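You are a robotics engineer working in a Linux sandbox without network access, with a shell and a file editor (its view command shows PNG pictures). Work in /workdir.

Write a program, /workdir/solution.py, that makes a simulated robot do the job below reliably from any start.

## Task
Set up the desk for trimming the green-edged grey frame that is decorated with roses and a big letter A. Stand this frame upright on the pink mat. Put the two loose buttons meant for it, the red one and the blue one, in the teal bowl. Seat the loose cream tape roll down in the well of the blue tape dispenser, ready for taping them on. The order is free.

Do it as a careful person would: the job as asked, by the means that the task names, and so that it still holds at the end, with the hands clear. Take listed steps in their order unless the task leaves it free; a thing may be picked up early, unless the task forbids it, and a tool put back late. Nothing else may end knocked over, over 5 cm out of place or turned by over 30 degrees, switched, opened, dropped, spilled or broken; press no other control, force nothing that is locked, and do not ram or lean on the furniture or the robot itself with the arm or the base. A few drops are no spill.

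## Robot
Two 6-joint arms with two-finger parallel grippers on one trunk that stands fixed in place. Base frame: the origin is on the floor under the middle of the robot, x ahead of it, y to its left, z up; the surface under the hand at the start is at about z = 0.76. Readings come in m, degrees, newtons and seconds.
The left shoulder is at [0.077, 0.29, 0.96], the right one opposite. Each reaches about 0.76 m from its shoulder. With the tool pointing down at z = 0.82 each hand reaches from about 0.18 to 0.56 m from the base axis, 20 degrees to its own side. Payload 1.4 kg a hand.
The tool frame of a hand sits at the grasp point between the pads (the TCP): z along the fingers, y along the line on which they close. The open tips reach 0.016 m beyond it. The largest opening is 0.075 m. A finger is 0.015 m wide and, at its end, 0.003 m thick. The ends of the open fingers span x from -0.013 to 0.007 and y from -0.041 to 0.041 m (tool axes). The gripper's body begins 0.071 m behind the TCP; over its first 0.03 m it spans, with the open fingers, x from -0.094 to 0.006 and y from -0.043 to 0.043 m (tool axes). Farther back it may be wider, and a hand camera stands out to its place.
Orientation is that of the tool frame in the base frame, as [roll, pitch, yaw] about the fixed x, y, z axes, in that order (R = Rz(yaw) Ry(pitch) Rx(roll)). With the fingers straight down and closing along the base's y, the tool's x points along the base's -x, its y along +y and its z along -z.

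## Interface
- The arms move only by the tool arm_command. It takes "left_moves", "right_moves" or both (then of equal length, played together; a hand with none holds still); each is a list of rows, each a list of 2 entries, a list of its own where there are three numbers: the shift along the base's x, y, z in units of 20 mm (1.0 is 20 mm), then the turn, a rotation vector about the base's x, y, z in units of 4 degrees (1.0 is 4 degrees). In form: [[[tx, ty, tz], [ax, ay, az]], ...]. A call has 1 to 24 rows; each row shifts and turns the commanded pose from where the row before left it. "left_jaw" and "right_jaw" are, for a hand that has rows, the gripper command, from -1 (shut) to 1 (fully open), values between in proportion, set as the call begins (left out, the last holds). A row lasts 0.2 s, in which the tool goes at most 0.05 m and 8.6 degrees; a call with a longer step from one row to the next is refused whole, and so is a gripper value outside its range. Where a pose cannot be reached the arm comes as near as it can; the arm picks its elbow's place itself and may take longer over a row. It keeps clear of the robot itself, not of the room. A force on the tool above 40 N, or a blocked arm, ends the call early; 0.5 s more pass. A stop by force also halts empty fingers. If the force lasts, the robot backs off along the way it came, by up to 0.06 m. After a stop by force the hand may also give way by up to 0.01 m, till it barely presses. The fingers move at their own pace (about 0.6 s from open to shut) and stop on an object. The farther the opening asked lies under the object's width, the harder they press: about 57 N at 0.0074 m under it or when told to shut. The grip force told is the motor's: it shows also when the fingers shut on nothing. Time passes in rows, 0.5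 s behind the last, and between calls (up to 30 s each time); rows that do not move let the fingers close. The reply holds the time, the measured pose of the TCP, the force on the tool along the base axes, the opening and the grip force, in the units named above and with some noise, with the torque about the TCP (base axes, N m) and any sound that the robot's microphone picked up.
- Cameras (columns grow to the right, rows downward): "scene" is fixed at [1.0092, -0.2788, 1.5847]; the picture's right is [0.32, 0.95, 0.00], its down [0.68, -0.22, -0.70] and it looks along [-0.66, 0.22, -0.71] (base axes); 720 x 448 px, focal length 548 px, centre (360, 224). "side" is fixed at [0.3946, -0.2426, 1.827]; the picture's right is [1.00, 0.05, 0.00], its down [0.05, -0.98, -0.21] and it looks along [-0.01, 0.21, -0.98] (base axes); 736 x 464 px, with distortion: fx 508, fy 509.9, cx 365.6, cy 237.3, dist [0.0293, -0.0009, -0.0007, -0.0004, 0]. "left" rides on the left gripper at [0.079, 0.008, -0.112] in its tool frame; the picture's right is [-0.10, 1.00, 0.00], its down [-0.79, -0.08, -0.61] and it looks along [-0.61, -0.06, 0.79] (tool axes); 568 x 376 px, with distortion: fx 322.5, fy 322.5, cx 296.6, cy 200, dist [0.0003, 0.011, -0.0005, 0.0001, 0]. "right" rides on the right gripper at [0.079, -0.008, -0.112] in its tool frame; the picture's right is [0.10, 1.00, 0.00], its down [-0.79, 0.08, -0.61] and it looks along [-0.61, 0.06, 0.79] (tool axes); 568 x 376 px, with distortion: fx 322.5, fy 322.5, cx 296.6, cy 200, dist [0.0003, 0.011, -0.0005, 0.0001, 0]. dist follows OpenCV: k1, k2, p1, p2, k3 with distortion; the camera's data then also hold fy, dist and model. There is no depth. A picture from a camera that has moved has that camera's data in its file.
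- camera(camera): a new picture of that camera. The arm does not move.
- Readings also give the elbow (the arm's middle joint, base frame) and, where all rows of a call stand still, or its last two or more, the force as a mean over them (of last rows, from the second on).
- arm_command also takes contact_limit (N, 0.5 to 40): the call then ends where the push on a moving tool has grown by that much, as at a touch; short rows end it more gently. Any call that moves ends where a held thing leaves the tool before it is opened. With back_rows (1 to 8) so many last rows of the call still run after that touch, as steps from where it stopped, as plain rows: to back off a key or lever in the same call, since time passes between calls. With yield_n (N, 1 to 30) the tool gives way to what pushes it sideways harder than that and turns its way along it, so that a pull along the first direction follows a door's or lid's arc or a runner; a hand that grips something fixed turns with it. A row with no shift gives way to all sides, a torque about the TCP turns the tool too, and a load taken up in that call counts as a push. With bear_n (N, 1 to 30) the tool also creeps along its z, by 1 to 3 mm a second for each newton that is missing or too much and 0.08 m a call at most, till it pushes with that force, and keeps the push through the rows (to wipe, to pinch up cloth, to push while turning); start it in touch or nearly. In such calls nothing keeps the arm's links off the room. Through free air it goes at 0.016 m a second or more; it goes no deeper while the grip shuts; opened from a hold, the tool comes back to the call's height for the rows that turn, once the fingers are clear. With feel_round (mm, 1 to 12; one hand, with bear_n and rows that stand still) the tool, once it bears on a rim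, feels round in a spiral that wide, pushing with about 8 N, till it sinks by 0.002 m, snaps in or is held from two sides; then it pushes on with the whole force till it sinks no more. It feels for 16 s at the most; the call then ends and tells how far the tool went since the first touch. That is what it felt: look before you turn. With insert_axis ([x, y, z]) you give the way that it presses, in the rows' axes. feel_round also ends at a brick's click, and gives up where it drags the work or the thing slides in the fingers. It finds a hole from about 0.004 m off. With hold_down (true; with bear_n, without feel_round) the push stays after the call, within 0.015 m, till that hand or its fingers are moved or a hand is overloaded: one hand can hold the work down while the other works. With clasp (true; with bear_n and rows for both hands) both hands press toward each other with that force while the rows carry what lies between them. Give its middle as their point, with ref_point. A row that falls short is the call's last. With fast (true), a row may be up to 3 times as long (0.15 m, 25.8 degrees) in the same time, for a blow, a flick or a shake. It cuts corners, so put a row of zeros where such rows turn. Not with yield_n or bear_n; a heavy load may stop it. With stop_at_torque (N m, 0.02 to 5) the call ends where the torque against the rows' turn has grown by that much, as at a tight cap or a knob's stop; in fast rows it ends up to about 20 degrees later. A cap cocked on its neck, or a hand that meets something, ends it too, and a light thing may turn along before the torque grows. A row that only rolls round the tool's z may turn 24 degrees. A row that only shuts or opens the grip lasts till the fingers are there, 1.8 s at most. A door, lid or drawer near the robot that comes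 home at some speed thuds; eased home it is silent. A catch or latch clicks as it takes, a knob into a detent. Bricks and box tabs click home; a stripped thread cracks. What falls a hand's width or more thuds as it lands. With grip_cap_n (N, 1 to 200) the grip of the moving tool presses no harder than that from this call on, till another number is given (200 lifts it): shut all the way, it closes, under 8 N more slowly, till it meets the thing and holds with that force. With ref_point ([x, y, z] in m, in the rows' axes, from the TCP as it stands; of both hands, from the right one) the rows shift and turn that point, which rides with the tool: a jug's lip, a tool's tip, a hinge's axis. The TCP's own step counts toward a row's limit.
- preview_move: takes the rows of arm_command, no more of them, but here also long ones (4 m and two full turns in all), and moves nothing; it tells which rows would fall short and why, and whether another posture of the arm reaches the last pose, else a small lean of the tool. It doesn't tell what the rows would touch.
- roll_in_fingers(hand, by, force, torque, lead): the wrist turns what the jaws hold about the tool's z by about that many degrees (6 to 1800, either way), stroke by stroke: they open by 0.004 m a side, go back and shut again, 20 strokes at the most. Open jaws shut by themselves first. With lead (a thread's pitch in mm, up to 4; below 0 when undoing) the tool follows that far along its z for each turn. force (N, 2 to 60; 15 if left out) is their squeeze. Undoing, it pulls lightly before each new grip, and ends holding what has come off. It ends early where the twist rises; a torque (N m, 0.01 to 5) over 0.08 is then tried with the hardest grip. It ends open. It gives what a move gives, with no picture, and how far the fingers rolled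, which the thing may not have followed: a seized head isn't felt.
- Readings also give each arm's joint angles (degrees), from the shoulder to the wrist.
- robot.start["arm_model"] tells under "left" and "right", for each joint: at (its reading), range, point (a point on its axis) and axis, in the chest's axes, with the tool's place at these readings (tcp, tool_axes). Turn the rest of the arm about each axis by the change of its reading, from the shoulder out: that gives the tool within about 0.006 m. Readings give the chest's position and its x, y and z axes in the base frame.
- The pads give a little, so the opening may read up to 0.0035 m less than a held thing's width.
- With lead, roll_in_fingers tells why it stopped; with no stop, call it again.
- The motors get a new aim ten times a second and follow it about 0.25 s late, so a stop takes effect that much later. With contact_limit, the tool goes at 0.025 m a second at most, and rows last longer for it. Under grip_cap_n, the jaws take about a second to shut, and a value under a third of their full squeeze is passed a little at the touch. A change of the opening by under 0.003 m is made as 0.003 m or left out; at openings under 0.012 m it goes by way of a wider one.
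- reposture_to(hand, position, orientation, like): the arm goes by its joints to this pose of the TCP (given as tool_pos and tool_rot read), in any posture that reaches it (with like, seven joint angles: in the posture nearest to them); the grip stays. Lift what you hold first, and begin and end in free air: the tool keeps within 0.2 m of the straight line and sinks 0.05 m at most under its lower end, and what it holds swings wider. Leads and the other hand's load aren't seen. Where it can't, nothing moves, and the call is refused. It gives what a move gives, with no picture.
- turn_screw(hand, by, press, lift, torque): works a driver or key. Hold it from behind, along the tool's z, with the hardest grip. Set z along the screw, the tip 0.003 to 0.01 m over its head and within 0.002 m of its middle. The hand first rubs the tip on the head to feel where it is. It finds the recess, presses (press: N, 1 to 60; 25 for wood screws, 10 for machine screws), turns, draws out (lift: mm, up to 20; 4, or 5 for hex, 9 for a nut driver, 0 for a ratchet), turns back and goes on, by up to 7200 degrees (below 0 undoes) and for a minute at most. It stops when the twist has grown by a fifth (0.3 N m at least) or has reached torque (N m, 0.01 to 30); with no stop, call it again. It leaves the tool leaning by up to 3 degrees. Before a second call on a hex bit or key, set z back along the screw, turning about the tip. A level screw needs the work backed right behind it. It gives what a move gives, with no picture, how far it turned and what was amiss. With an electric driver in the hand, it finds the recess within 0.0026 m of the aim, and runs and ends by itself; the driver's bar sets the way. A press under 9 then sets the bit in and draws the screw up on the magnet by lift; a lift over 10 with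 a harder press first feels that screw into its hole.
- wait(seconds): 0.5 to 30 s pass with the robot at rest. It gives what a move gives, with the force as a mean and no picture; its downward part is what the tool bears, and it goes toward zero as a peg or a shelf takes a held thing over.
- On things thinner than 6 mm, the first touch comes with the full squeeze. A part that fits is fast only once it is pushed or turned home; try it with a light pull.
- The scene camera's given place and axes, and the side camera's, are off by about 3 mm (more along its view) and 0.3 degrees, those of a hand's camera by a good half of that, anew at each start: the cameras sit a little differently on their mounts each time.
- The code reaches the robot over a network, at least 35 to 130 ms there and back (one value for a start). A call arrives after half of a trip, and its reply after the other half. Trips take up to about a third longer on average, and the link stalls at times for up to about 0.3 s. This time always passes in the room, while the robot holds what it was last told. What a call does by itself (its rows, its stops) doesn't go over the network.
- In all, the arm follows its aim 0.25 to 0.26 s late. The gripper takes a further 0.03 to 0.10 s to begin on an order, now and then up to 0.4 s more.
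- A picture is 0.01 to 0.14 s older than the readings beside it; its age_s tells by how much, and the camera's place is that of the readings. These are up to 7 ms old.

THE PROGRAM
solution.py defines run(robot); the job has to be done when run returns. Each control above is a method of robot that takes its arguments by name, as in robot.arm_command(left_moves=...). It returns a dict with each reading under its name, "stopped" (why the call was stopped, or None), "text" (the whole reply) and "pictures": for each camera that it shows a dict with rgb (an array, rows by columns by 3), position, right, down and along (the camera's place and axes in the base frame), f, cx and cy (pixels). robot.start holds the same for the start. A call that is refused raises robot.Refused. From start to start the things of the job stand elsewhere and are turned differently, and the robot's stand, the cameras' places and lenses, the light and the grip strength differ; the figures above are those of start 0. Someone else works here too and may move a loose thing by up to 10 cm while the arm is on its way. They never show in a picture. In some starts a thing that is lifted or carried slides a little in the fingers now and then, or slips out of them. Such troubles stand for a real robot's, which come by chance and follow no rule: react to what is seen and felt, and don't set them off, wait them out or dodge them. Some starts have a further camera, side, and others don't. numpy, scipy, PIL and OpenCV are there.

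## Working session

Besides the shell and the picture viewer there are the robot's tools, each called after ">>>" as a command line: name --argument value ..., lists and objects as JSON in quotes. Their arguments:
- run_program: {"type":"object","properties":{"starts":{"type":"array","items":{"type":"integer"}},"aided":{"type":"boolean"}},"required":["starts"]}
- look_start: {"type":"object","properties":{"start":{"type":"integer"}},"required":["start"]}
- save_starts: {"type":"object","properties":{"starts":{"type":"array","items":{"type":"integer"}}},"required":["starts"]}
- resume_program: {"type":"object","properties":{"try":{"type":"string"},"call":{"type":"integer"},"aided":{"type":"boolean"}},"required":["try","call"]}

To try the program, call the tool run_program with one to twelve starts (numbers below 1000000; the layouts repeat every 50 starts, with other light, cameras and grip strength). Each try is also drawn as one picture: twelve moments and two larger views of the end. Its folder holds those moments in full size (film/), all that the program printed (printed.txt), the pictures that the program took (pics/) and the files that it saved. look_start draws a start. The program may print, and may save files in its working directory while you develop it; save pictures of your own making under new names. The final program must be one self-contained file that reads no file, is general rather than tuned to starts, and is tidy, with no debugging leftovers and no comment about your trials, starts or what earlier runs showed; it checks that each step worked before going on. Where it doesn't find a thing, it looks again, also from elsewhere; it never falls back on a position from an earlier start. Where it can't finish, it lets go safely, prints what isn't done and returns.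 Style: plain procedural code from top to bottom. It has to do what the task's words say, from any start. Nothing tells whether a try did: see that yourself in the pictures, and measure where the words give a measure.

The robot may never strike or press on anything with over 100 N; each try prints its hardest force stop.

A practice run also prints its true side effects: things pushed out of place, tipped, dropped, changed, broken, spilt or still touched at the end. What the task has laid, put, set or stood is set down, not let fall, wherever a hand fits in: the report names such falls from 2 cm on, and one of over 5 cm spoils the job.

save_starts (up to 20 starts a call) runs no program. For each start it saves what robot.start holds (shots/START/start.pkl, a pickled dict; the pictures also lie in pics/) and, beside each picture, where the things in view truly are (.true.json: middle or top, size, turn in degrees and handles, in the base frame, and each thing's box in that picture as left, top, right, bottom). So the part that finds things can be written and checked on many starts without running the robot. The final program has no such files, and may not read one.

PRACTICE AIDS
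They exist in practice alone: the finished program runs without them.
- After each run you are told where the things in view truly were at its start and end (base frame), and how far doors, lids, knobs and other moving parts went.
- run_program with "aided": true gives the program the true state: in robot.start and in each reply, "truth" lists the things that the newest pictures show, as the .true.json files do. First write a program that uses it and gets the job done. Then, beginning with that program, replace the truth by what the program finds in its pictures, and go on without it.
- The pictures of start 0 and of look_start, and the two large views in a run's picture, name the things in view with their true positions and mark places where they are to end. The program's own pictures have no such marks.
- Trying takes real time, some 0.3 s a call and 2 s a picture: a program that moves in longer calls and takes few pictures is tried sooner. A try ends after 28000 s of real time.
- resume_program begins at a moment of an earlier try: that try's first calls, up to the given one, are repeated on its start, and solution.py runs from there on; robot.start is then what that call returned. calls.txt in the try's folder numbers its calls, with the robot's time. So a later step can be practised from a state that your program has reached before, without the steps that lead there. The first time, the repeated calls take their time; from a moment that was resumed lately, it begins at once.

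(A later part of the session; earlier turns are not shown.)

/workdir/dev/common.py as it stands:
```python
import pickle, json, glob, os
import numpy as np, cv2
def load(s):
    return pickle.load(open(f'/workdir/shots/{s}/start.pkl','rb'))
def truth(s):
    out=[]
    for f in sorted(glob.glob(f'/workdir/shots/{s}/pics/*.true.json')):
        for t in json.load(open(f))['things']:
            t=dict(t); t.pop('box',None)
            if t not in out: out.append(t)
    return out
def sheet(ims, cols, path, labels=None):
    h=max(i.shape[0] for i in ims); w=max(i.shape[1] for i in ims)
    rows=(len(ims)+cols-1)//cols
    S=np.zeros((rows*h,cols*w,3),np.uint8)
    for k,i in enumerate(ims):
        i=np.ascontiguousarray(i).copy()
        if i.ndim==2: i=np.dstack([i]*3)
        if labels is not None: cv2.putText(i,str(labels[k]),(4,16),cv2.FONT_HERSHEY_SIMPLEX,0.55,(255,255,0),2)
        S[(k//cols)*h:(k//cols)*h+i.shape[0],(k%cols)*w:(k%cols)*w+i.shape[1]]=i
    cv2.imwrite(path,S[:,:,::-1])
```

View /workdir/tmp/s.png

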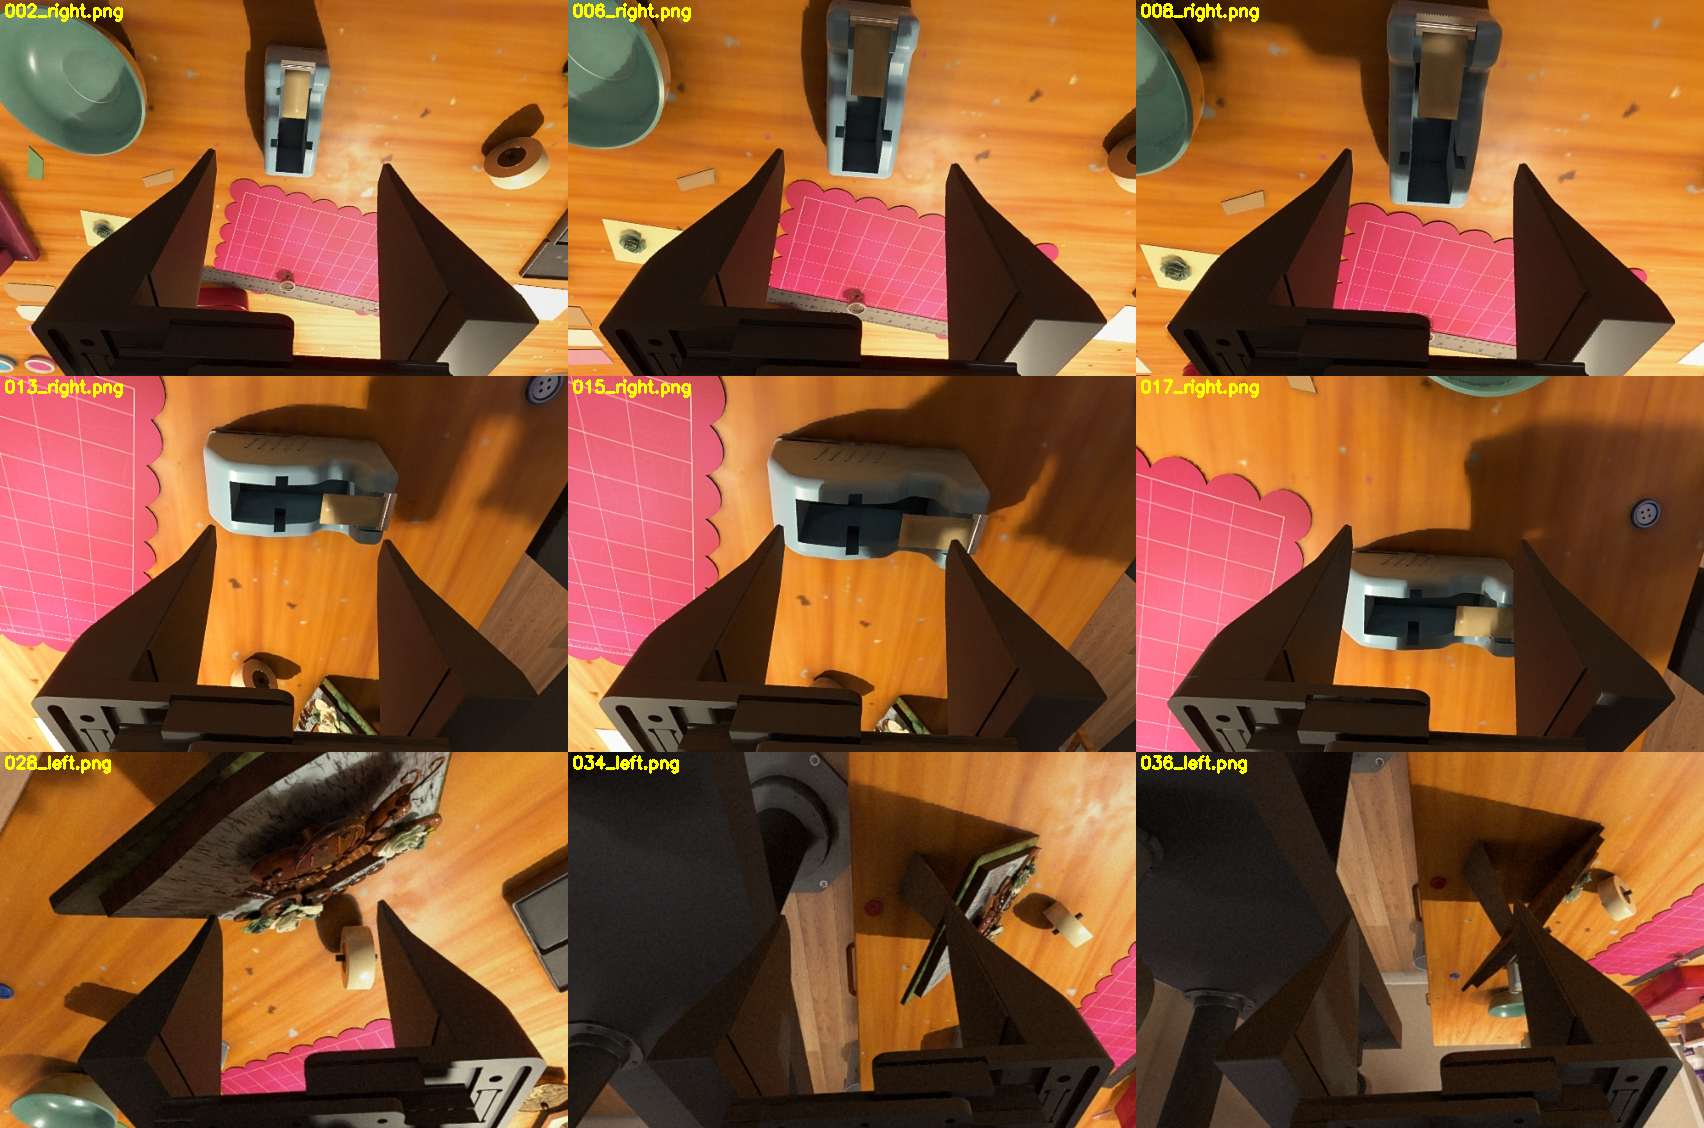

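```bash
cd /workdir/dev; cat >> common.py <<'EOF'
def camR(p): return np.array([p['right'],p['down'],p['along']]).T
def proj(p,X,R=None,t=None):
    R=camR(p) if R is None else R; t=np.asarray(p['position']) if t is None else t
    c=(np.asarray(X,float)-t)@R
    x=c[...,0]/c[...,2]; y=c[...,1]/c[...,2]
    if 'dist' in p and p['dist'] is not None:
        k1,k2,p1,p2,k3=p['dist']; r2=x*x+y*y; g=1+k1*r2+k2*r2*r2+k3*r2**3
        x,y=x*g+2*p1*x*y+p2*(r2+2*x*x), y*g+p1*(r2+2*y*y)+2*p2*x*y
    uv=np.stack([p['f']*x+p['cx'],p.get('fy',p['f'])*y+p['cy']],-1)
    uv[c[...,2]<0.01]=-1e4
    return uv
def deskframe(s):
    t=[t for t in truth(s) if t['name']=='tape dispenser'][0]
    a=np.radians(t['yaw']+90); R=np.array([[np.cos(a),-np.sin(a),0],[np.sin(a),np.cos(a),0],[0,0,1]])
    return R,np.array([t['centre'][0],t['centre'][1],0.76])
def ortho(p,fr,res=0.001,xr=(-0.27,0.40),yr=(-0.5,0.6),R=None,t=None):
    xs=np.arange(xr[0],xr[1],res); ys=np.arange(yr[0],yr[1],res)
    X,Y=np.meshgrid(xs,ys,indexing='ij')
    P=np.stack([X,Y,0*X],-1)@fr[0].T+fr[1]
    uv=proj(p,P,R,t).astype(np.float32)
    return cv2.remap(p['rgb'],uv[...,0],uv[...,1],cv2.INTER_CUBIC)
EOF
python3 -c "
from common import *
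ims=[];L=[]
for s,c in ((0,'scene'),(0,'right'),(4,'scene'),(8,'side'),(20,'scene'),(20,'right')):
    ims.append(ortho(load(s)['pictures'][c],deskframe(s),0.0012)); L.append(f'{s} {c}')
sheet(ims,2,'/workdir/tmp/s.png',L)
for s in range(0,40,4):
    for c,p in load(s)['pictures'].items(): print(s,c,p['rgb'].shape,p['f'],p.get('fy'),p['cx'],p['cy'],p.get('dist'))
"
```

```text
0 scene (448, 720, 3) 548.2 None 360.0 224.0 None
0 right (376, 568, 3) 322.5 322.5 296.6 200.0 [ 0.0003  0.011  -0.0005  0.0001  0.    ]
0 left (376, 568, 3) 322.5 322.5 296.6 200.0 [ 0.0003  0.011  -0.0005  0.0001  0.    ]
0 side (464, 736, 3) 508.0 509.9 365.6 237.3 [ 0.0293 -0.0009 -0.0007 -0.0004  0.    ]
4 scene (448, 720, 3) 505.4 None 360.0 224.0 None
4 right (376, 568, 3) 322.5 322.5 296.6 200.0 [ 0.0003  0.011  -0.0005  0.0001  0.    ]
4 left (376, 568, 3) 322.5 322.5 296.6 200.0 [ 0.0003  0.011  -0.0005  0.0001  0.    ]
4 side (464, 736, 3) 450.4 452.1 365.6 237.3 [ 0.0293 -0.0009 -0.0007 -0.0004  0.    ]
8 scene (448, 720, 3) 524.3 None 360.0 224.0 None
8 right (376, 568, 3) 322.5 322.5 296.6 200.0 [ 0.0003  0.011  -0.0005  0.0001  0.    ]
8 left (376, 568, 3) 322.5 322.5 296.6 200.0 [ 0.0003  0.011  -0.0005  0.0001  0.    ]
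8 side (464, 736, 3) 621.8 624.2 365.6 237.3 [ 0.0293 -0.0009 -0.0007 -0.0004  0.    ]
12 scene (448, 720, 3) 560.7 None 360.0 224.0 None
12 right (376, 568, 3) 322.5 322.5 296.6 200.0 [ 0.0003  0.011  -0.0005  0.0001  0.    ]
12 left (376, 568, 3) 322.5 322.5 296.6 200.0 [ 0.0003  0.011  -0.0005  0.0001  0.    ]
12 side (464, 736, 3) 548.4 550.4 365.6 237.3 [ 0.0293 -0.0009 -0.0007 -0.0004  0.    ]
16 scene (448, 720, 3) 615.4 None 360.0 224.0 None
16 right (376, 568, 3) 322.5 322.5 296.6 200.0 [ 0.0003  0.011  -0.0005  0.0001  0.    ]
16 left (376, 568, 3) 322.5 322.5 296.6 200.0 [ 0.0003  0.011  -0.0005  0.0001  0.    ]
16 side (464, 736, 3) 530.9 532.9 365.6 237.3 [ 0.0293 -0.0009 -0.0007 -0.0004  0.    ]
20 scene (448, 720, 3) 614.8 None 360.0 224.0 None
20 right (376, 568, 3) 322.5 322.5 296.6 200.0 [ 0.0003  0.011  -0.0005  0.0001  0.    ]
20 left (376, 568, 3) 322.5 322.5 296.6 200.0 [ 0.0003  0.011  -0.0005  0.0001  0.    ]
20 side (464, 736, 3) 601.4 603.7 365.6 237.3 [ 0.0293 -0.0009 -0.0007 -0.0004  0.    ]
24 scene (448, 720, 3) 567.0 None 360.0 224.0 None
24 right (376, 568, 3) 322.5 322.5 296.6 200.0 [ 0.0003  0.011  -0.0005  0.0001  0.    ]
24 left (376, 568, 3) 322.5 322.5 296.6 200.0 [ 0.0003  0.011  -0.0005  0.0001  0.    ]
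24 side (464, 736, 3) 526.1 528.1 365.6 237.3 [ 0.0293 -0.0009 -0.0007 -0.0004  0.    ]
28 scene (448, 720, 3) 590.2 None 360.0 224.0 None
28 right (376, 568, 3) 322.5 322.5 296.6 200.0 [ 0.0003  0.011  -0.0005  0.0001  0.    ]
28 left (376, 568, 3) 322.5 322.5 296.6 200.0 [ 0.0003  0.011  -0.0005  0.0001  0.    ]
28 side (464, 736, 3) 567.7 569.9 365.6 237.3 [ 0.0293 -0.0009 -0.0007 -0.0004  0.    ]
32 scene (448, 720, 3) 447.9 None 360.0 224.0 None
32 right (376, 568, 3) 322.5 322.5 296.6 200.0 [ 0.0003  0.011  -0.0005  0.0001  0.    ]
32 left (376, 568, 3) 322.5 322.5 296.6 200.0 [ 0.0003  0.011  -0.0005  0.0001  0.    ]
32 side (464, 736, 3) 478.7 480.5 365.6 237.3 [ 0.0293 -0.0009 -0.0007 -0.0004  0.    ]
36 scene (448, 720, 3) 551.0 None 360.0 224.0 None
36 right (376, 568, 3) 322.5 322.5 296.6 200.0 [ 0.0003  0.011  -0.0005  0.0001  0.    ]
36 left (376, 568, 3) 322.5 322.5 296.6 200.0 [ 0.0003  0.011  -0.0005  0.0001  0.    ]
36 side (464, 736, 3) 462.7 464.5 365.6 237.3 [ 0.0293 -0.0009 -0.0007 -0.0004  0.    ]
```

View /workdir/tmp/s.png

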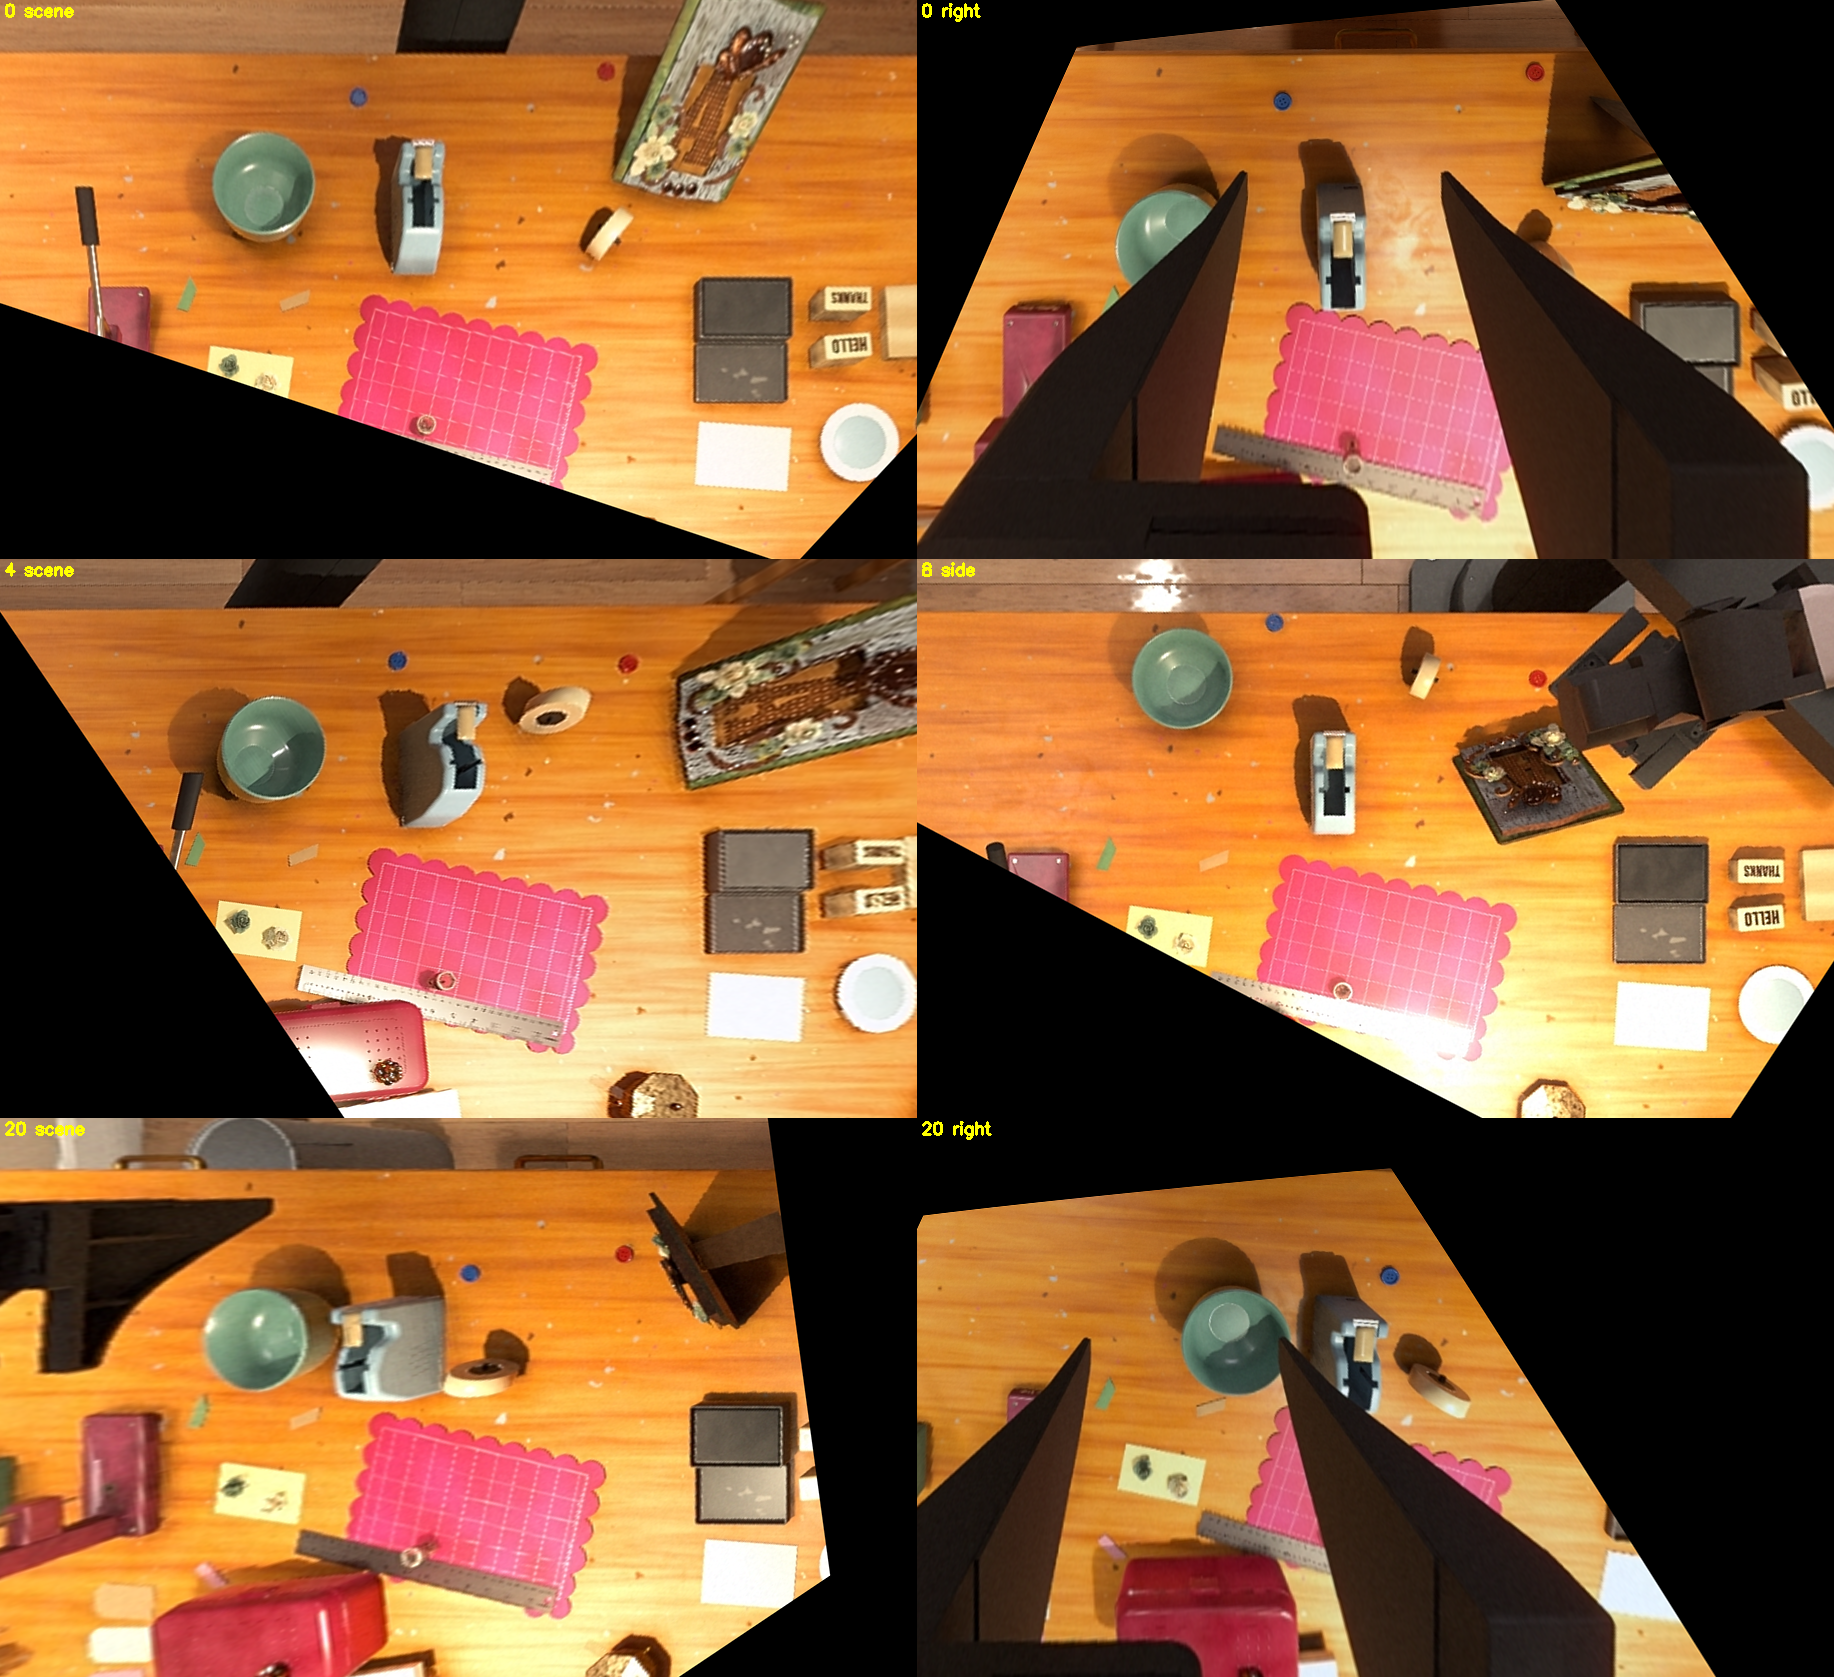

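```bash
cd /workdir/dev; cat > kin.py <<'EOF'
import numpy as np
from scipy.spatial.transform import Rotation as Rot
J=[0,1,3,4,5,6]
def poe(m,q):
    R=np.eye(3); t=np.zeros(3)
    for k,j in enumerate(J):
        a=np.array(m['axis'][j]); a/=np.linalg.norm(a); p=np.array(m['point'][j])
        r=Rot.from_rotvec(a*np.radians(q[k]-m['at'][j])).as_matrix()
        t=t+R@(p-r@p); R=R@r
    return R@np.array(m['tcp'])+t+[0,0,0.96], R@np.array(m['tool_axes']).T
SIDE={'left':1.0,'right':-1.0}
L1,L2,L3,L4,CR,BEND=0.264,0.2522,0.0739,0.1664,0.044,13.76
LO=np.array([-148,-88,2,-88,2,-118.]); HI=np.array([173,118,175,88,178,118.])
def fk(h,q,links=False):
    s=SIDE[h]; q=np.radians(np.asarray(q,float))
    az=-s*q[...,0]; z0=np.zeros_like(az)
    e=np.stack([np.cos(az),np.sin(az),z0],-1); n=np.stack([-np.sin(az),np.cos(az),z0],-1); up=np.array([0,0,1.])
    d=lambda a: np.sin(a)[...,None]*e+np.cos(a)[...,None]*up
    S=np.array([0.06,0.3*s,0.96])+0.02*e
    E=S+L1*d(q[...,1]); W=E+L2*d(q[...,1]+q[...,2]-np.radians(BEND))
    ph=q[...,1]+q[...,2]+q[...,3]; u=d(ph); V=W+L3*u; x0=d(ph+np.pi/2)
    b=(s*(q[...,4]-np.pi/2))[...,None]
    z=np.cos(b)*u+np.sin(b)*n; y0=np.cos(b)*n-np.sin(b)*u
    c=(-s*q[...,5])[...,None]
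    x=np.cos(c)*x0+np.sin(c)*y0; y=np.cos(c)*y0-np.sin(c)*x0
    P=V+L4*z+CR*x; R=np.stack([x,y,z],-1)
    return (P,R,(S,E,W,V)) if links else (P,R)
def ik(h,P,R):
    s=SIDE[h]; P=np.asarray(P,float); x,z=R[...,0],R[...,2]
    V=P-L4*z-CR*x-np.array([0.06,0.3*s,0.96])
    az=np.arctan2(V[...,1],V[...,0]); z0=np.zeros_like(az)
    e=np.stack([np.cos(az),np.sin(az),z0],-1); n=np.stack([-np.sin(az),np.cos(az),z0],-1); up=np.array([0,0,1.])
    d=lambda a: np.sin(a)[...,None]*e+np.cos(a)[...,None]*up
    b=np.arcsin(np.clip((z*n).sum(-1),-1,1)); ph=np.arctan2((z*e).sum(-1),z[...,2]+z0)%(2*np.pi)
    r=np.hypot(V[...,0],V[...,1])-0.02-L3*np.sin(ph); hh=V[...,2]-L3*np.cos(ph)
    with np.errstate(invalid='ignore'):
        el=np.arccos((r*r+hh*hh-L1*L1-L2*L2)/(2*L1*L2))
    q2=np.arctan2(r,hh)-np.arctan2(L2*np.sin(el),L1+L2*np.cos(el)); q3=el+np.radians(BEND)
    x0=d(ph+np.pi/2); y0=np.cos(b)[...,None]*n-np.sin(b)[...,None]*d(ph)
    c=np.arctan2((x*y0).sum(-1),(x*x0).sum(-1))
    return np.degrees(np.stack([-s*az,q2,q3,ph-q2-q3,np.pi/2+s*b,-s*c],-1))
def margin(q):
    return np.nan_to_num(np.minimum(q-LO,HI-q).min(-1),nan=-99)
EOF
python3 -c "
from common import *; from kin import *
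np.set_printoptions(precision=4,suppress=True)
rng=np.random.default_rng(0)
for s in (0,1,5):
  d=load(s)
  for h in ('left','right'):
    m=d['arm_model'][h]
    for k in range(3):
        q=np.array(m['at'])[J]+(rng.uniform(-30,30,6) if k else 0)
        p,R=poe(m,q); p2,R2=fk(h,q)
        print(h,(p-p2)*1000,np.degrees(Rot.from_matrix(R@R2.T).as_rotvec()),np.abs(ik(h,p2,R2)-q).max())
    print(ik(h,np.array(d[h+'_tool_pos']),Rot.from_euler('xyz',d[h+'_tool_rot'],degrees=True).as_matrix()),m['at'])
"
```

```text
left [0.0851 0.0186 0.0501] [-0.0006 -0.0027  0.0025] 4.263256414560601e-14
left [0.0162 0.0339 0.0601] [-0.0032 -0.0017  0.0026] 8.526512829121202e-14
left [ 0.0576 -0.0604  0.0005] [-0.0002 -0.0037  0.0018] 2.842170943040401e-14
[31.4124 16.4008 81.5927 81.8515 89.7432 31.1128] [31.42, 16.32, 0.0, 81.73, 81.8, 89.77, 31.16]
right [ 0.0412  0.0193 -0.004 ] [0.0025 0.0033 0.0002] 2.842170943040401e-14
right [0.0017 0.0602 0.0074] [0.0007 0.0038 0.0017] 4.263256414560601e-14
right [0.0431 0.0341 0.0411] [0.0017 0.0021 0.0033] 3.552713678800501e-14
[38.1171  4.8373 87.2025 87.5914 89.5267 37.9187] [38.08, 4.8, 0.0, 87.25, 87.59, 89.47, 37.91]
left [ 0.0104  0.0024 -0.0148] [ 0.0068 -0.0022  0.0016] 1.1368683772161603e-13
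left [ 0.0143 -0.0103  0.018 ] [ 0.004  -0.0041 -0.0021] 2.842170943040401e-14
left [ 0.0074 -0.003   0.0022] [ 0.0059 -0.0033  0.0027] 4.263256414560601e-14
[-31.7733   5.4798  95.0541  79.0985  90.5957 -31.6752] [-31.82, 5.5, 0.0, 95.03, 79.13, 90.57, -31.68]
right [0.046  0.0126 0.0279] [-0.0025 -0.0027 -0.0015] 4.263256414560601e-14
right [ 0.0698  0.0321 -0.0101] [-0.005  -0.0043  0.0023] 4.263256414560601e-14
right [ 0.0572 -0.0262  0.0095] [-0.0035 -0.0019 -0.0011] 1.4210854715202004e-14
[26.3958  8.1604 85.3705 86.2949 89.4172 26.0972] [26.42, 8.14, 0.0, 85.4, 86.3, 89.45, 26.15]
left [ 0.0045 -0.0452 -0.0052] [-0.0014 -0.0085 -0.0033] 4.263256414560601e-14
left [ 0.051  -0.0596  0.0005] [ 0.0034 -0.0079 -0.0021] 5.684341886080802e-14
left [-0.0044 -0.0078 -0.0249] [ 0.0001 -0.0083 -0.0036] 5.684341886080802e-14
[-26.7231   5.2801  95.8587  78.6827  90.5815 -26.5245] [-26.69, 5.29, 0.0, 95.83, 78.72, 90.62, -26.51]
right [ 0.0354  0.0461 -0.0284] [-0.0002 -0.0024  0.0083] 2.842170943040401e-14
right [0.0102 0.0143 0.0192] [-0.0019 -0.003   0.008 ] 2.842170943040401e-14
right [ 0.0512  0.0513 -0.0452] [-0.0011 -0.0019  0.0077] 4.263256414560601e-14
[12.7494  8.6782 91.2354 79.9975 89.61   12.8497] [12.75, 8.72, 0.0, 91.19, 80.05, 89.58, 12.81]
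```

```bash
cd /workdir; cat > dev/base1.py <<'EOF'
import sys; sys.path.insert(0,'/workdir/dev')
import time, pickle, os
import numpy as np, cv2
from kin import *
np.set_printoptions(precision=2, suppress=True, linewidth=200)
def unit(v):
    v=np.asarray(v,float); return v/np.linalg.norm(v)
def rpy(r): return Rot.from_euler('xyz', r, degrees=True).as_matrix()
def toolR(z, y):
    z=unit(z); y=np.asarray(y,float); y=unit(y-z*(y@z)); return np.column_stack([np.cross(y,z),y,z])
class S: pass
LOG=[]; MOV=[]
def qm(h,r=None): return np.array((r or S.r)[h+'_joint angles'])[J]
def init(robot):
    S.robot=robot; S.r=robot.start; LOG.clear(); MOV.clear()
    S.q={h:qm(h) for h in ('left','right')}
def rows_of(h,qs):
    P,R=fk(h,np.array(qs))
    return [[((P[i+1]-P[i])/0.02).tolist(),(np.degrees(Rot.from_matrix(R[i+1]@R[i].T).as_rotvec())/4).tolist()] for i in range(len(qs)-1)]
def send(h,qs,tag='',**kw):
    rows=rows_of(h,[S.q[h]]+list(qs)); q0=S.q[h]; m0=qm(h); t0=S.r['time']
    for i in range(0,len(rows),24):
        S.r=S.robot.arm_command(**{h+'_moves':rows[i:i+24]},**kw)
    S.q[h]=np.array(qs[-1])
    MOV.append((tag,h,q0,S.q[h],m0,qm(h),S.r))
    print(tag,h,len(rows),f"dt={S.r['time']-t0:.1f}",'q',S.q[h],'dq',S.q[h]-q0,'lag',qm(h)-S.q[h],'F',S.r[h+'_contact_force'],S.r['stopped'],S.r[h+'_finger_gap'])
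    return S.r
def moveq(h,q,step=0.03,astep=6,**kw):
    q0=S.q[h]; P,R=fk(h,np.linspace(q0,q,21))
    L=np.linalg.norm(np.diff(P,axis=0),axis=1).max()*20; A=max(np.degrees(Rot.from_matrix(R[i+1]@R[i].T).magnitude()) for i in range(20))*20
    n=int(max(1,np.ceil(L/step),np.ceil(A/astep)))
    return send(h,np.linspace(q0,q,n+1)[1:],**kw)
def goto(h,p,R,**kw):
    q=ik(h,p,R)
    if margin(q)<1.5: print('unreachable',p,q); return None
    return moveq(h,q,**kw)
def line(h,p,R=None,step=0.01,astep=5,**kw):
    p0,R0=fk(h,S.q[h]); R=R0 if R is None else R; w=Rot.from_matrix(R@R0.T).as_rotvec(); p=np.asarray(p,float)
    n=int(max(1,np.ceil(np.linalg.norm(p-p0)/step),np.ceil(np.degrees(np.linalg.norm(w))/astep)))
    qs=[ik(h,p0+(p-p0)*k/n,Rot.from_rotvec(w*k/n).as_matrix()@R0) for k in range(1,n+1)]
    if margin(np.array(qs)).min()<1: print('unreachable line',p,qs[-1]); return None
    return send(h,qs,**kw)
def jaw(h,v,n=1,**kw):
    return send(h,[S.q[h]]*n,tag='jaw',**{h+'_jaw':v},**kw)
def snap(c,tag=''):
    r=S.robot.camera(camera=c)
    LOG.append((tag,c,r['pictures'][c],S.r,dict(S.q),r.get('truth')))
    return r
def dump():
    pickle.dump((S.robot.start,LOG,MOV),open('log.pkl','wb'))
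def tru(name,r=None):
    return [t for t in (r or S.robot.start)['truth'] if t['name']==name]
EOF
cat dev/base1.py > solution.py; cat >> solution.py <<'EOF'
def run(robot):
    init(robot)
    rng=np.random.default_rng(1)
    D=np.array(tru('tape dispenser')[0]['centre']); F=np.array(tru('decorated letter frame')[0]['centre'])
    R0=toolR([0,0,-1],[0,1,0])
    park={'left':np.array([-50,-10,80,80,90,0.]),'right':np.array([-50,-10,80,80,90,0.])}
    for h in ('left','right'): moveq(h,park[h])
    snap('scene'); snap('side')
    for h in ('right','left'):
        s=SIDE[h]; k=0
        moveq(h,np.array([10,10,75,80,90,0.]))
        while k<16:
            p=np.array([rng.uniform(0.28,0.62),rng.uniform(-0.3,0.12) if h=='right' else rng.uniform(-0.1,0.2),rng.uniform(0.86,0.97) if h=='right' else rng.uniform(0.95,1.0)])
            a=rng.uniform(-1.6,1.6); z=[rng.uniform(-0.2,0.9),rng.uniform(-0.4,0.4),-1]
            R=toolR(z,[-np.sin(a),np.cos(a),0]); q=ik(h,p,R)
            if margin(q)<4: continue
            if h=='right' and np.hypot(*(p-F)[:2])<0.25: continue
            P,_=fk(h,np.linspace(S.q[h],q,20))
            if P[:,2].min()<(0.855 if h=='right' else 0.945): continue
            moveq(h,q); snap(h); k+=1
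        q0=np.array([20,35,65,70,90,10.]) if h=='right' else np.array([30,25,60,75,90,10.])
        moveq(h,q0)
        for sg in (1,1,1,1,-1,-1,-1,-1,-1,-1,1,1,1,1,1,1):
            moveq(h,S.q[h]+sg*0.4,tag='step')
        snap(h)
        send(h,[S.q[h]+a*np.ones(6) for a in (2,-1.5,1.1,-0.8,0.5,-0.3,0.15,0)],tag='dither'); snap(h)
        S.r=robot.wait(seconds=3); print('wait',qm(h)-S.q[h])
        moveq(h,np.array([10,10,75,80,90,0.])); moveq(h,park[h])
    snap('scene')
    dump()
EOF
```

```text
(no output)
```

>>> run_program --starts '[4,7]' --aided true

```text
start 4: the program crashed; ended at 77 s after 57 calls; force stops 0; side effects: none; picture: runs/004_start4/film.png
truly, at the start (base frame, m): decorated letter frame middle [0.444, 0.298, 0.829], turned 5.0 degrees; pink craft mat middle [0.708, 0.0, 0.761], turned -103.0 degrees; button middle [0.364, 0.187, 0.762], turned -71.0 degrees; bead bowl middle [0.485, -0.264, 0.783], turned -107.0 degrees; button middle [0.358, -0.088, 0.762], turned 49.0 degrees; tape roll middle [0.434, 0.071, 0.785], turned 157.0 degrees; tape dispenser well top [0.507, -0.06, 0.77], turned -90.0 degrees; tape strip middle [0.465, -0.06, 0.816], turned -90.0 degrees; tape dispenser middle [0.5, -0.06, 0.788], turned -90.0 degrees; frame strut middle [0.436, 0.345, 0.8], turned to 59.5 degrees (shut 0.0, open 60.0); chipboard scrap middle [0.59, -0.201, 0.761], turned -65.0 degrees; middle desk drawer middle [0.481, 0.0, 0.653], slid to 0.0 (shut 0.0, open 0.32); rubber stamp middle [0.6, 0.44, 0.774], turned -90.0 degrees; left desk drawer middle [0.482, 0.55, 0.653], slid to 0.0 (shut 0.0, open 0.32); chipboard scrap middle [0.582, -0.33, 0.761], turned -20.0 degrees; wooden plaque middle [0.615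, 0.56, 0.766], turned -87.0 degrees
truly, at the end (base frame, m): decorated letter frame middle [0.444, 0.298, 0.829], turned 5.0 degrees; pink craft mat middle [0.708, 0.0, 0.761], turned -103.0 degrees; button middle [0.364, 0.187, 0.762], turned -71.0 degrees; bead bowl middle [0.485, -0.264, 0.783], turned -107.0 degrees; button middle [0.358, -0.088, 0.762], turned 49.0 degrees; tape roll middle [0.434, 0.071, 0.785], turned 157.0 degrees; tape dispenser well top [0.507, -0.06, 0.77], turned -90.0 degrees; tape strip middle [0.465, -0.06, 0.816], turned -90.0 degrees; tape dispenser middle [0.5, -0.06, 0.788], turned -90.0 degrees; chipboard scrap middle [0.59, -0.201, 0.761], turned -65.0 degrees; chipboard scrap middle [0.582, -0.33, 0.761], turned -20.0 degrees; self-adhesive rose middle [0.69, -0.235, 0.766], turned -53.0 degrees; middle desk drawer middle [0.481, 0.0, 0.653], slid to 0.0 (shut 0.0, open 0.32); self-adhesive rose middle [0.67, -0.28, 0.766], turned -16.0 degrees; waxed backing card middle [0.68, -0.258, 0.76], turned -98.0 degrees; hole press lever middle [0.616, -0.41, 0.895], turned to -0.0 degrees (shut 0.0, open 30.0)
truly, parts that move: frame strut turns from 0 (shut) to 60 (open) degrees: 59.5 at the start, 59.5 to 59.5 on the way, 59.5 at the end; middle desk drawer slides from 0 (shut) to 320 (open) mm: 0 at the start, 0 to 0 on the way, 0 at the end; left desk drawer slides from 0 (shut) to 320 (open) mm: 0 at the start, 0 to 0 on the way, 0 at the end; hole press lever turns from 0 (shut) to 30 (open) degrees: -0 at the start, -0 to -0 on the way, -0 at the end; hole press pin slides from 0 (shut) to 22 (open) mm: -0 at the start, -0 to -0 on the way, -0 at the end
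 70.8 90.8 10.8] dq [-0.4 -0.4 -0.4 -0.4 -0.4 -0.4] lag [0.1 0.3 0.4 0.2 0.2 0.2] F [0.0, -0.1, -0.9] None 0.0749
step right 1 dt=0.8 q [20.4 35.4 65.4 70.4 90.4 10.4] dq [-0.4 -0.4 -0.4 -0.4 -0.4 -0.4] lag [0.2 0.6 0.3 0.4 0.3 0.3] F [-6.1, -0.8, -2.9] None 0.0749
step right 1 dt=0.8 q [20. 35. 65. 70. 90. 10.] dq [-0.4 -0.4 -0.4 -0.4 -0.4 -0.4] lag [0.3 0.5 0.6 0.4 0.4 0.2] F [1.9, 0.8, -0.8] None 0.0749
step right 1 dt=0.8 q [19.6 34.6 64.6 69.6 89.6  9.6] dq [-0.4 -0.4 -0.4 -0.4 -0.4 -0.4] lag [0.2 0.7 0.3 0.7 0.5 0.4] F [0.7, 0.8, -1.8] None 0.0749
step right 1 dt=0.7 q [19.2 34.2 64.2 69.2 89.2  9.2] dq [-0.4 -0.4 -0.4 -0.4 -0.4 -0.4] lag [0.2 1.  0.  1.  0.4 0.3] F [-6.3, -0.9, -3.0] None 0.0749
step right 1 dt=0.8 q [19.6 34.6 64.6 69.6 89.6  9.6] dq [0.4 0.4 0.4 0.4 0.4 0.4] lag [-0.1  0.5 -0.3  0.5  0.  -0.1] F [1.8, 1.3, 0.5] None 0.0749
step right 1 dt=0.8 q [20. 35. 65. 70. 90. 10.] dq [0.4 0.4 0.4 0.4 0.4 0.4] lag [-0.3  0.  -0.4  0.1 -0.3 -0.5] F [5.4, 1.3, 1.6] None 0.0749
step right 1 dt=0.7 q [20.4 35.4 65.4 70.4 90.4 10.4] dq [0.4 0.4 0.4 0.4 0.4 0.4] lag [-0.1 -0.4 -0.2  0.  -0.5 -0.1] F [2.0, 0.6, 1.4] None 0.0749
step right 1 dt=0.8 q [20.8 35.8 65.8 70.8 90.8 10.8] dq [0.4 0.4 0.4 0.4 0.4 0.4] lag [-0.2 -0.8  0.2 -0.3 -0.4 -0.5] F [-2.1, -1.2, 0.2] None 0.0749
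step right 1 dt=0.8 q [21.2 36.2 66.2 71.2 91.2 11.2] dq [0.4 0.4 0.4 0.4 0.4 0.4] lag [-0.2 -0.7 -0.1 -0.2 -0.4 -0.3] F [0.4, -0.4, 0.9] None 0.0749
step right 1 dt=0.8 q [21.6 36.6 66.6 71.6 91.6 11.6] dq [0.4 0.4 0.4 0.4 0.4 0.4] lag [-0.1 -0.8  0.2 -0.2 -0.4 -0.2] F [-2.7, -2.6, -0.3] None 0.0749
Traceback (most recent call last):
  File "solution.py", line 78, in run
    send(h,[S.q[h]+a*np.ones(6) for a in (2,-1.5,1.1,-0.8,0.5,-0.3,0.15,0)],tag='dither'); snap(h)
    ~~~~^^^^^^^^^^^^^^^^^^^^^^^^^^^^^^^^^^^^^^^^^^^^^^^^^^^^^^^^^^^^^^^^^^^^^^^^^^^^^^^^^
  File "solution.py", line 23, in send
    S.r=S.robot.arm_command(**{h+'_moves':rows[i:i+24]},**kw)
        ~~~~~~~~~~~~~~~~~~~^^^^^^^^^^^^^^^^^^^^^^^^^^^^^^^^^^
Refused: row 2 steps farther than a row can; nothing moved

start 7: the program crashed; ended at 78 s after 56 calls; force stops 0; side effects: none; picture: runs/004_start7/film.png
truly, at the start (base frame, m): decorated letter frame middle [0.409, 0.205, 0.829], turned -117.0 degrees; pink craft mat middle [0.658, 0.0, 0.761], turned -103.0 degrees; button middle [0.278, 0.066, 0.762], turned -97.0 degrees; bead bowl middle [0.428, -0.348, 0.783], turned 39.0 degrees; button middle [0.384, -0.22, 0.762], turned -136.0 degrees; tape roll middle [0.415, 0.049, 0.785], turned 108.0 degrees; tape dispenser well top [0.457, -0.06, 0.77], turned -90.0 degrees; tape strip middle [0.415, -0.06, 0.816], turned -90.0 degrees; tape dispenser middle [0.45, -0.06, 0.788], turned -90.0 degrees; frame strut middle [0.453, 0.186, 0.8], turned to 59.5 degrees (shut 0.0, open 60.0); chipboard scrap middle [0.54, -0.201, 0.761], turned -65.0 degrees; chipboard scrap middle [0.532, -0.33, 0.761], turned -20.0 degrees; middle desk drawer middle [0.431, 0.0, 0.653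], slid to 0.0 (shut 0.0, open 0.32); hole press lever middle [0.566, -0.41, 0.895], turned to -0.0 degrees (shut 0.0, open 30.0); self-adhesive rose middle [0.62, -0.28, 0.766], turned -16.0 degrees; self-adhesive rose middle [0.64, -0.235, 0.766], turned -53.0 degrees
truly, at the end (base frame, m): decorated letter frame middle [0.409, 0.205, 0.829], turned -117.0 degrees; pink craft mat middle [0.658, 0.0, 0.761], turned -103.0 degrees; button middle [0.278, 0.066, 0.762], turned -97.0 degrees; bead bowl middle [0.428, -0.348, 0.783], turned 39.0 degrees; button middle [0.384, -0.22, 0.762], turned -136.0 degrees; tape roll middle [0.415, 0.049, 0.785], turned 108.0 degrees; tape dispenser well top [0.457, -0.06, 0.77], turned -90.0 degrees; tape strip middle [0.415, -0.06, 0.816], turned -90.0 degrees; tape dispenser middle [0.45, -0.06, 0.788], turned -90.0 degrees; chipboard scrap middle [0.54, -0.201, 0.761], turned -65.0 degrees; chipboard scrap middle [0.532, -0.33, 0.761], turned -20.0 degrees; self-adhesive rose middle [0.64, -0.235, 0.766], turned -53.0 degrees; self-adhesive rose middle [0.62, -0.28, 0.766], turned -16.0 degrees; waxed backing card middle [0.63, -0.258, 0.76], turned -98.0 degrees; hole press lever middle [0.566, -0.41, 0.895], turned to -0.0 degrees (shut 0.0, open 30.0); sequin pot lid middle [0.693, -0.048, 0.778], turned -90.0 degrees
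truly, parts that move: frame strut turns from 0 (shut) to 60 (open) degrees: 59.5 at the start, 59.5 to 59.5 on the way, 59.5 at the end; middle desk drawer slides from 0 (shut) to 320 (open) mm: 0 at the start, 0 to 0 on the way, 0 at the end; hole press lever turns from 0 (shut) to 30 (open) degrees: -0 at the start, -0 to -0 on the way, -0 at the end; embosser crank turns from 0 (shut) to 720 (open) degrees: 0 at the start, 0 to 0 on the way, 0 at the end; hole press pin slides from 0 (shut) to 22 (open) mm: -0 at the start, -0 to -0 on the way, -0 at the end; pencil box lid turns from 0 (shut) to 100 (open) degrees: -0 at the start, -0 to -0 on the way, -0 at the end
-0.4 -0.4 -0.4 -0.4 -0.4] lag [ 0.3  0.3 -0.2  0.6  0.2  0.3] F [-0.2, 0.2, -0.4] None 0.0749
step right 1 dt=0.8 q [20.4 35.4 65.4 70.4 90.4 10.4] dq [-0.4 -0.4 -0.4 -0.4 -0.4 -0.4] lag [ 0.3  0.7 -0.2  0.7  0.2  0.4] F [-3.2, -1.8, -2.6] None 0.0749
step right 1 dt=0.9 q [20. 35. 65. 70. 90. 10.] dq [-0.4 -0.4 -0.4 -0.4 -0.4 -0.4] lag [0.3 1.  0.1 0.6 0.2 0.2] F [-3.3, -0.4, -3.3] None 0.0749
step right 1 dt=0.8 q [19.6 34.6 64.6 69.6 89.6  9.6] dq [-0.4 -0.4 -0.4 -0.4 -0.4 -0.4] lag [ 0.3  0.9 -0.5  0.6  0.2  0.5] F [8.5, 3.5, 2.2] None 0.0749
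step right 1 dt=0.8 q [19.2 34.2 64.2 69.2 89.2  9.2] dq [-0.4 -0.4 -0.4 -0.4 -0.4 -0.4] lag [ 0.4  0.9 -0.2  0.5  0.4  0.2] F [-3.7, -1.2, -2.0] None 0.0749
step right 1 dt=0.8 q [19.6 34.6 64.6 69.6 89.6  9.6] dq [0.4 0.4 0.4 0.4 0.4 0.4] lag [ 0.   0.5 -0.6  0.4  0.1 -0.2] F [5.8, 2.2, 0.9] None 0.0749
step right 1 dt=0.8 q [20. 35. 65. 70. 90. 10.] dq [0.4 0.4 0.4 0.4 0.4 0.4] lag [-0.1  0.1 -0.6  0.1 -0.2 -0.1] F [5.4, 1.5, 1.2] None 0.0749
step right 1 dt=0.8 q [20.4 35.4 65.4 70.4 90.4 10.4] dq [0.4 0.4 0.4 0.4 0.4 0.4] lag [-0.3 -0.3 -0.4  0.2 -0.4 -0.5] F [-2.4, -2.1, -0.5] None 0.0749
step right 1 dt=0.8 q [20.8 35.8 65.8 70.8 90.8 10.8] dq [0.4 0.4 0.4 0.4 0.4 0.4] lag [-0.2 -0.5 -0.8  0.4 -0.3 -0.1] F [1.4, -0.2, 1.5] None 0.0749
step right 1 dt=0.8 q [21.2 36.2 66.2 71.2 91.2 11.2] dq [0.4 0.4 0.4 0.4 0.4 0.4] lag [-0.2 -0.8 -0.1 -0.  -0.3 -0.3] F [0.8, 0.5, 2.3] None 0.0749
step right 1 dt=0.9 q [21.6 36.6 66.6 71.6 91.6 11.6] dq [0.4 0.4 0.4 0.4 0.4 0.4] lag [-0.2 -0.8 -0.1 -0.2 -0.3 -0.2] F [-3.9, -2.3, -0.1] None 0.0749
Traceback (most recent call last):
  File "solution.py", line 78, in run
    send(h,[S.q[h]+a*np.ones(6) for a in (2,-1.5,1.1,-0.8,0.5,-0.3,0.15,0)],tag='dither'); snap(h)
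    ~~~~^^^^^^^^^^^^^^^^^^^^^^^^^^^^^^^^^^^^^^^^^^^^^^^^^^^^^^^^^^^^^^^^^^^^^^^^^^^^^^^^^
  File "solution.py", line 23, in send
    S.r=S.robot.arm_command(**{h+'_moves':rows[i:i+24]},**kw)
        ~~~~~~~~~~~~~~~~~~~^^^^^^^^^^^^^^^^^^^^^^^^^^^^^^^^^^
Refused: row 2 steps farther than a row can; nothing moved
```

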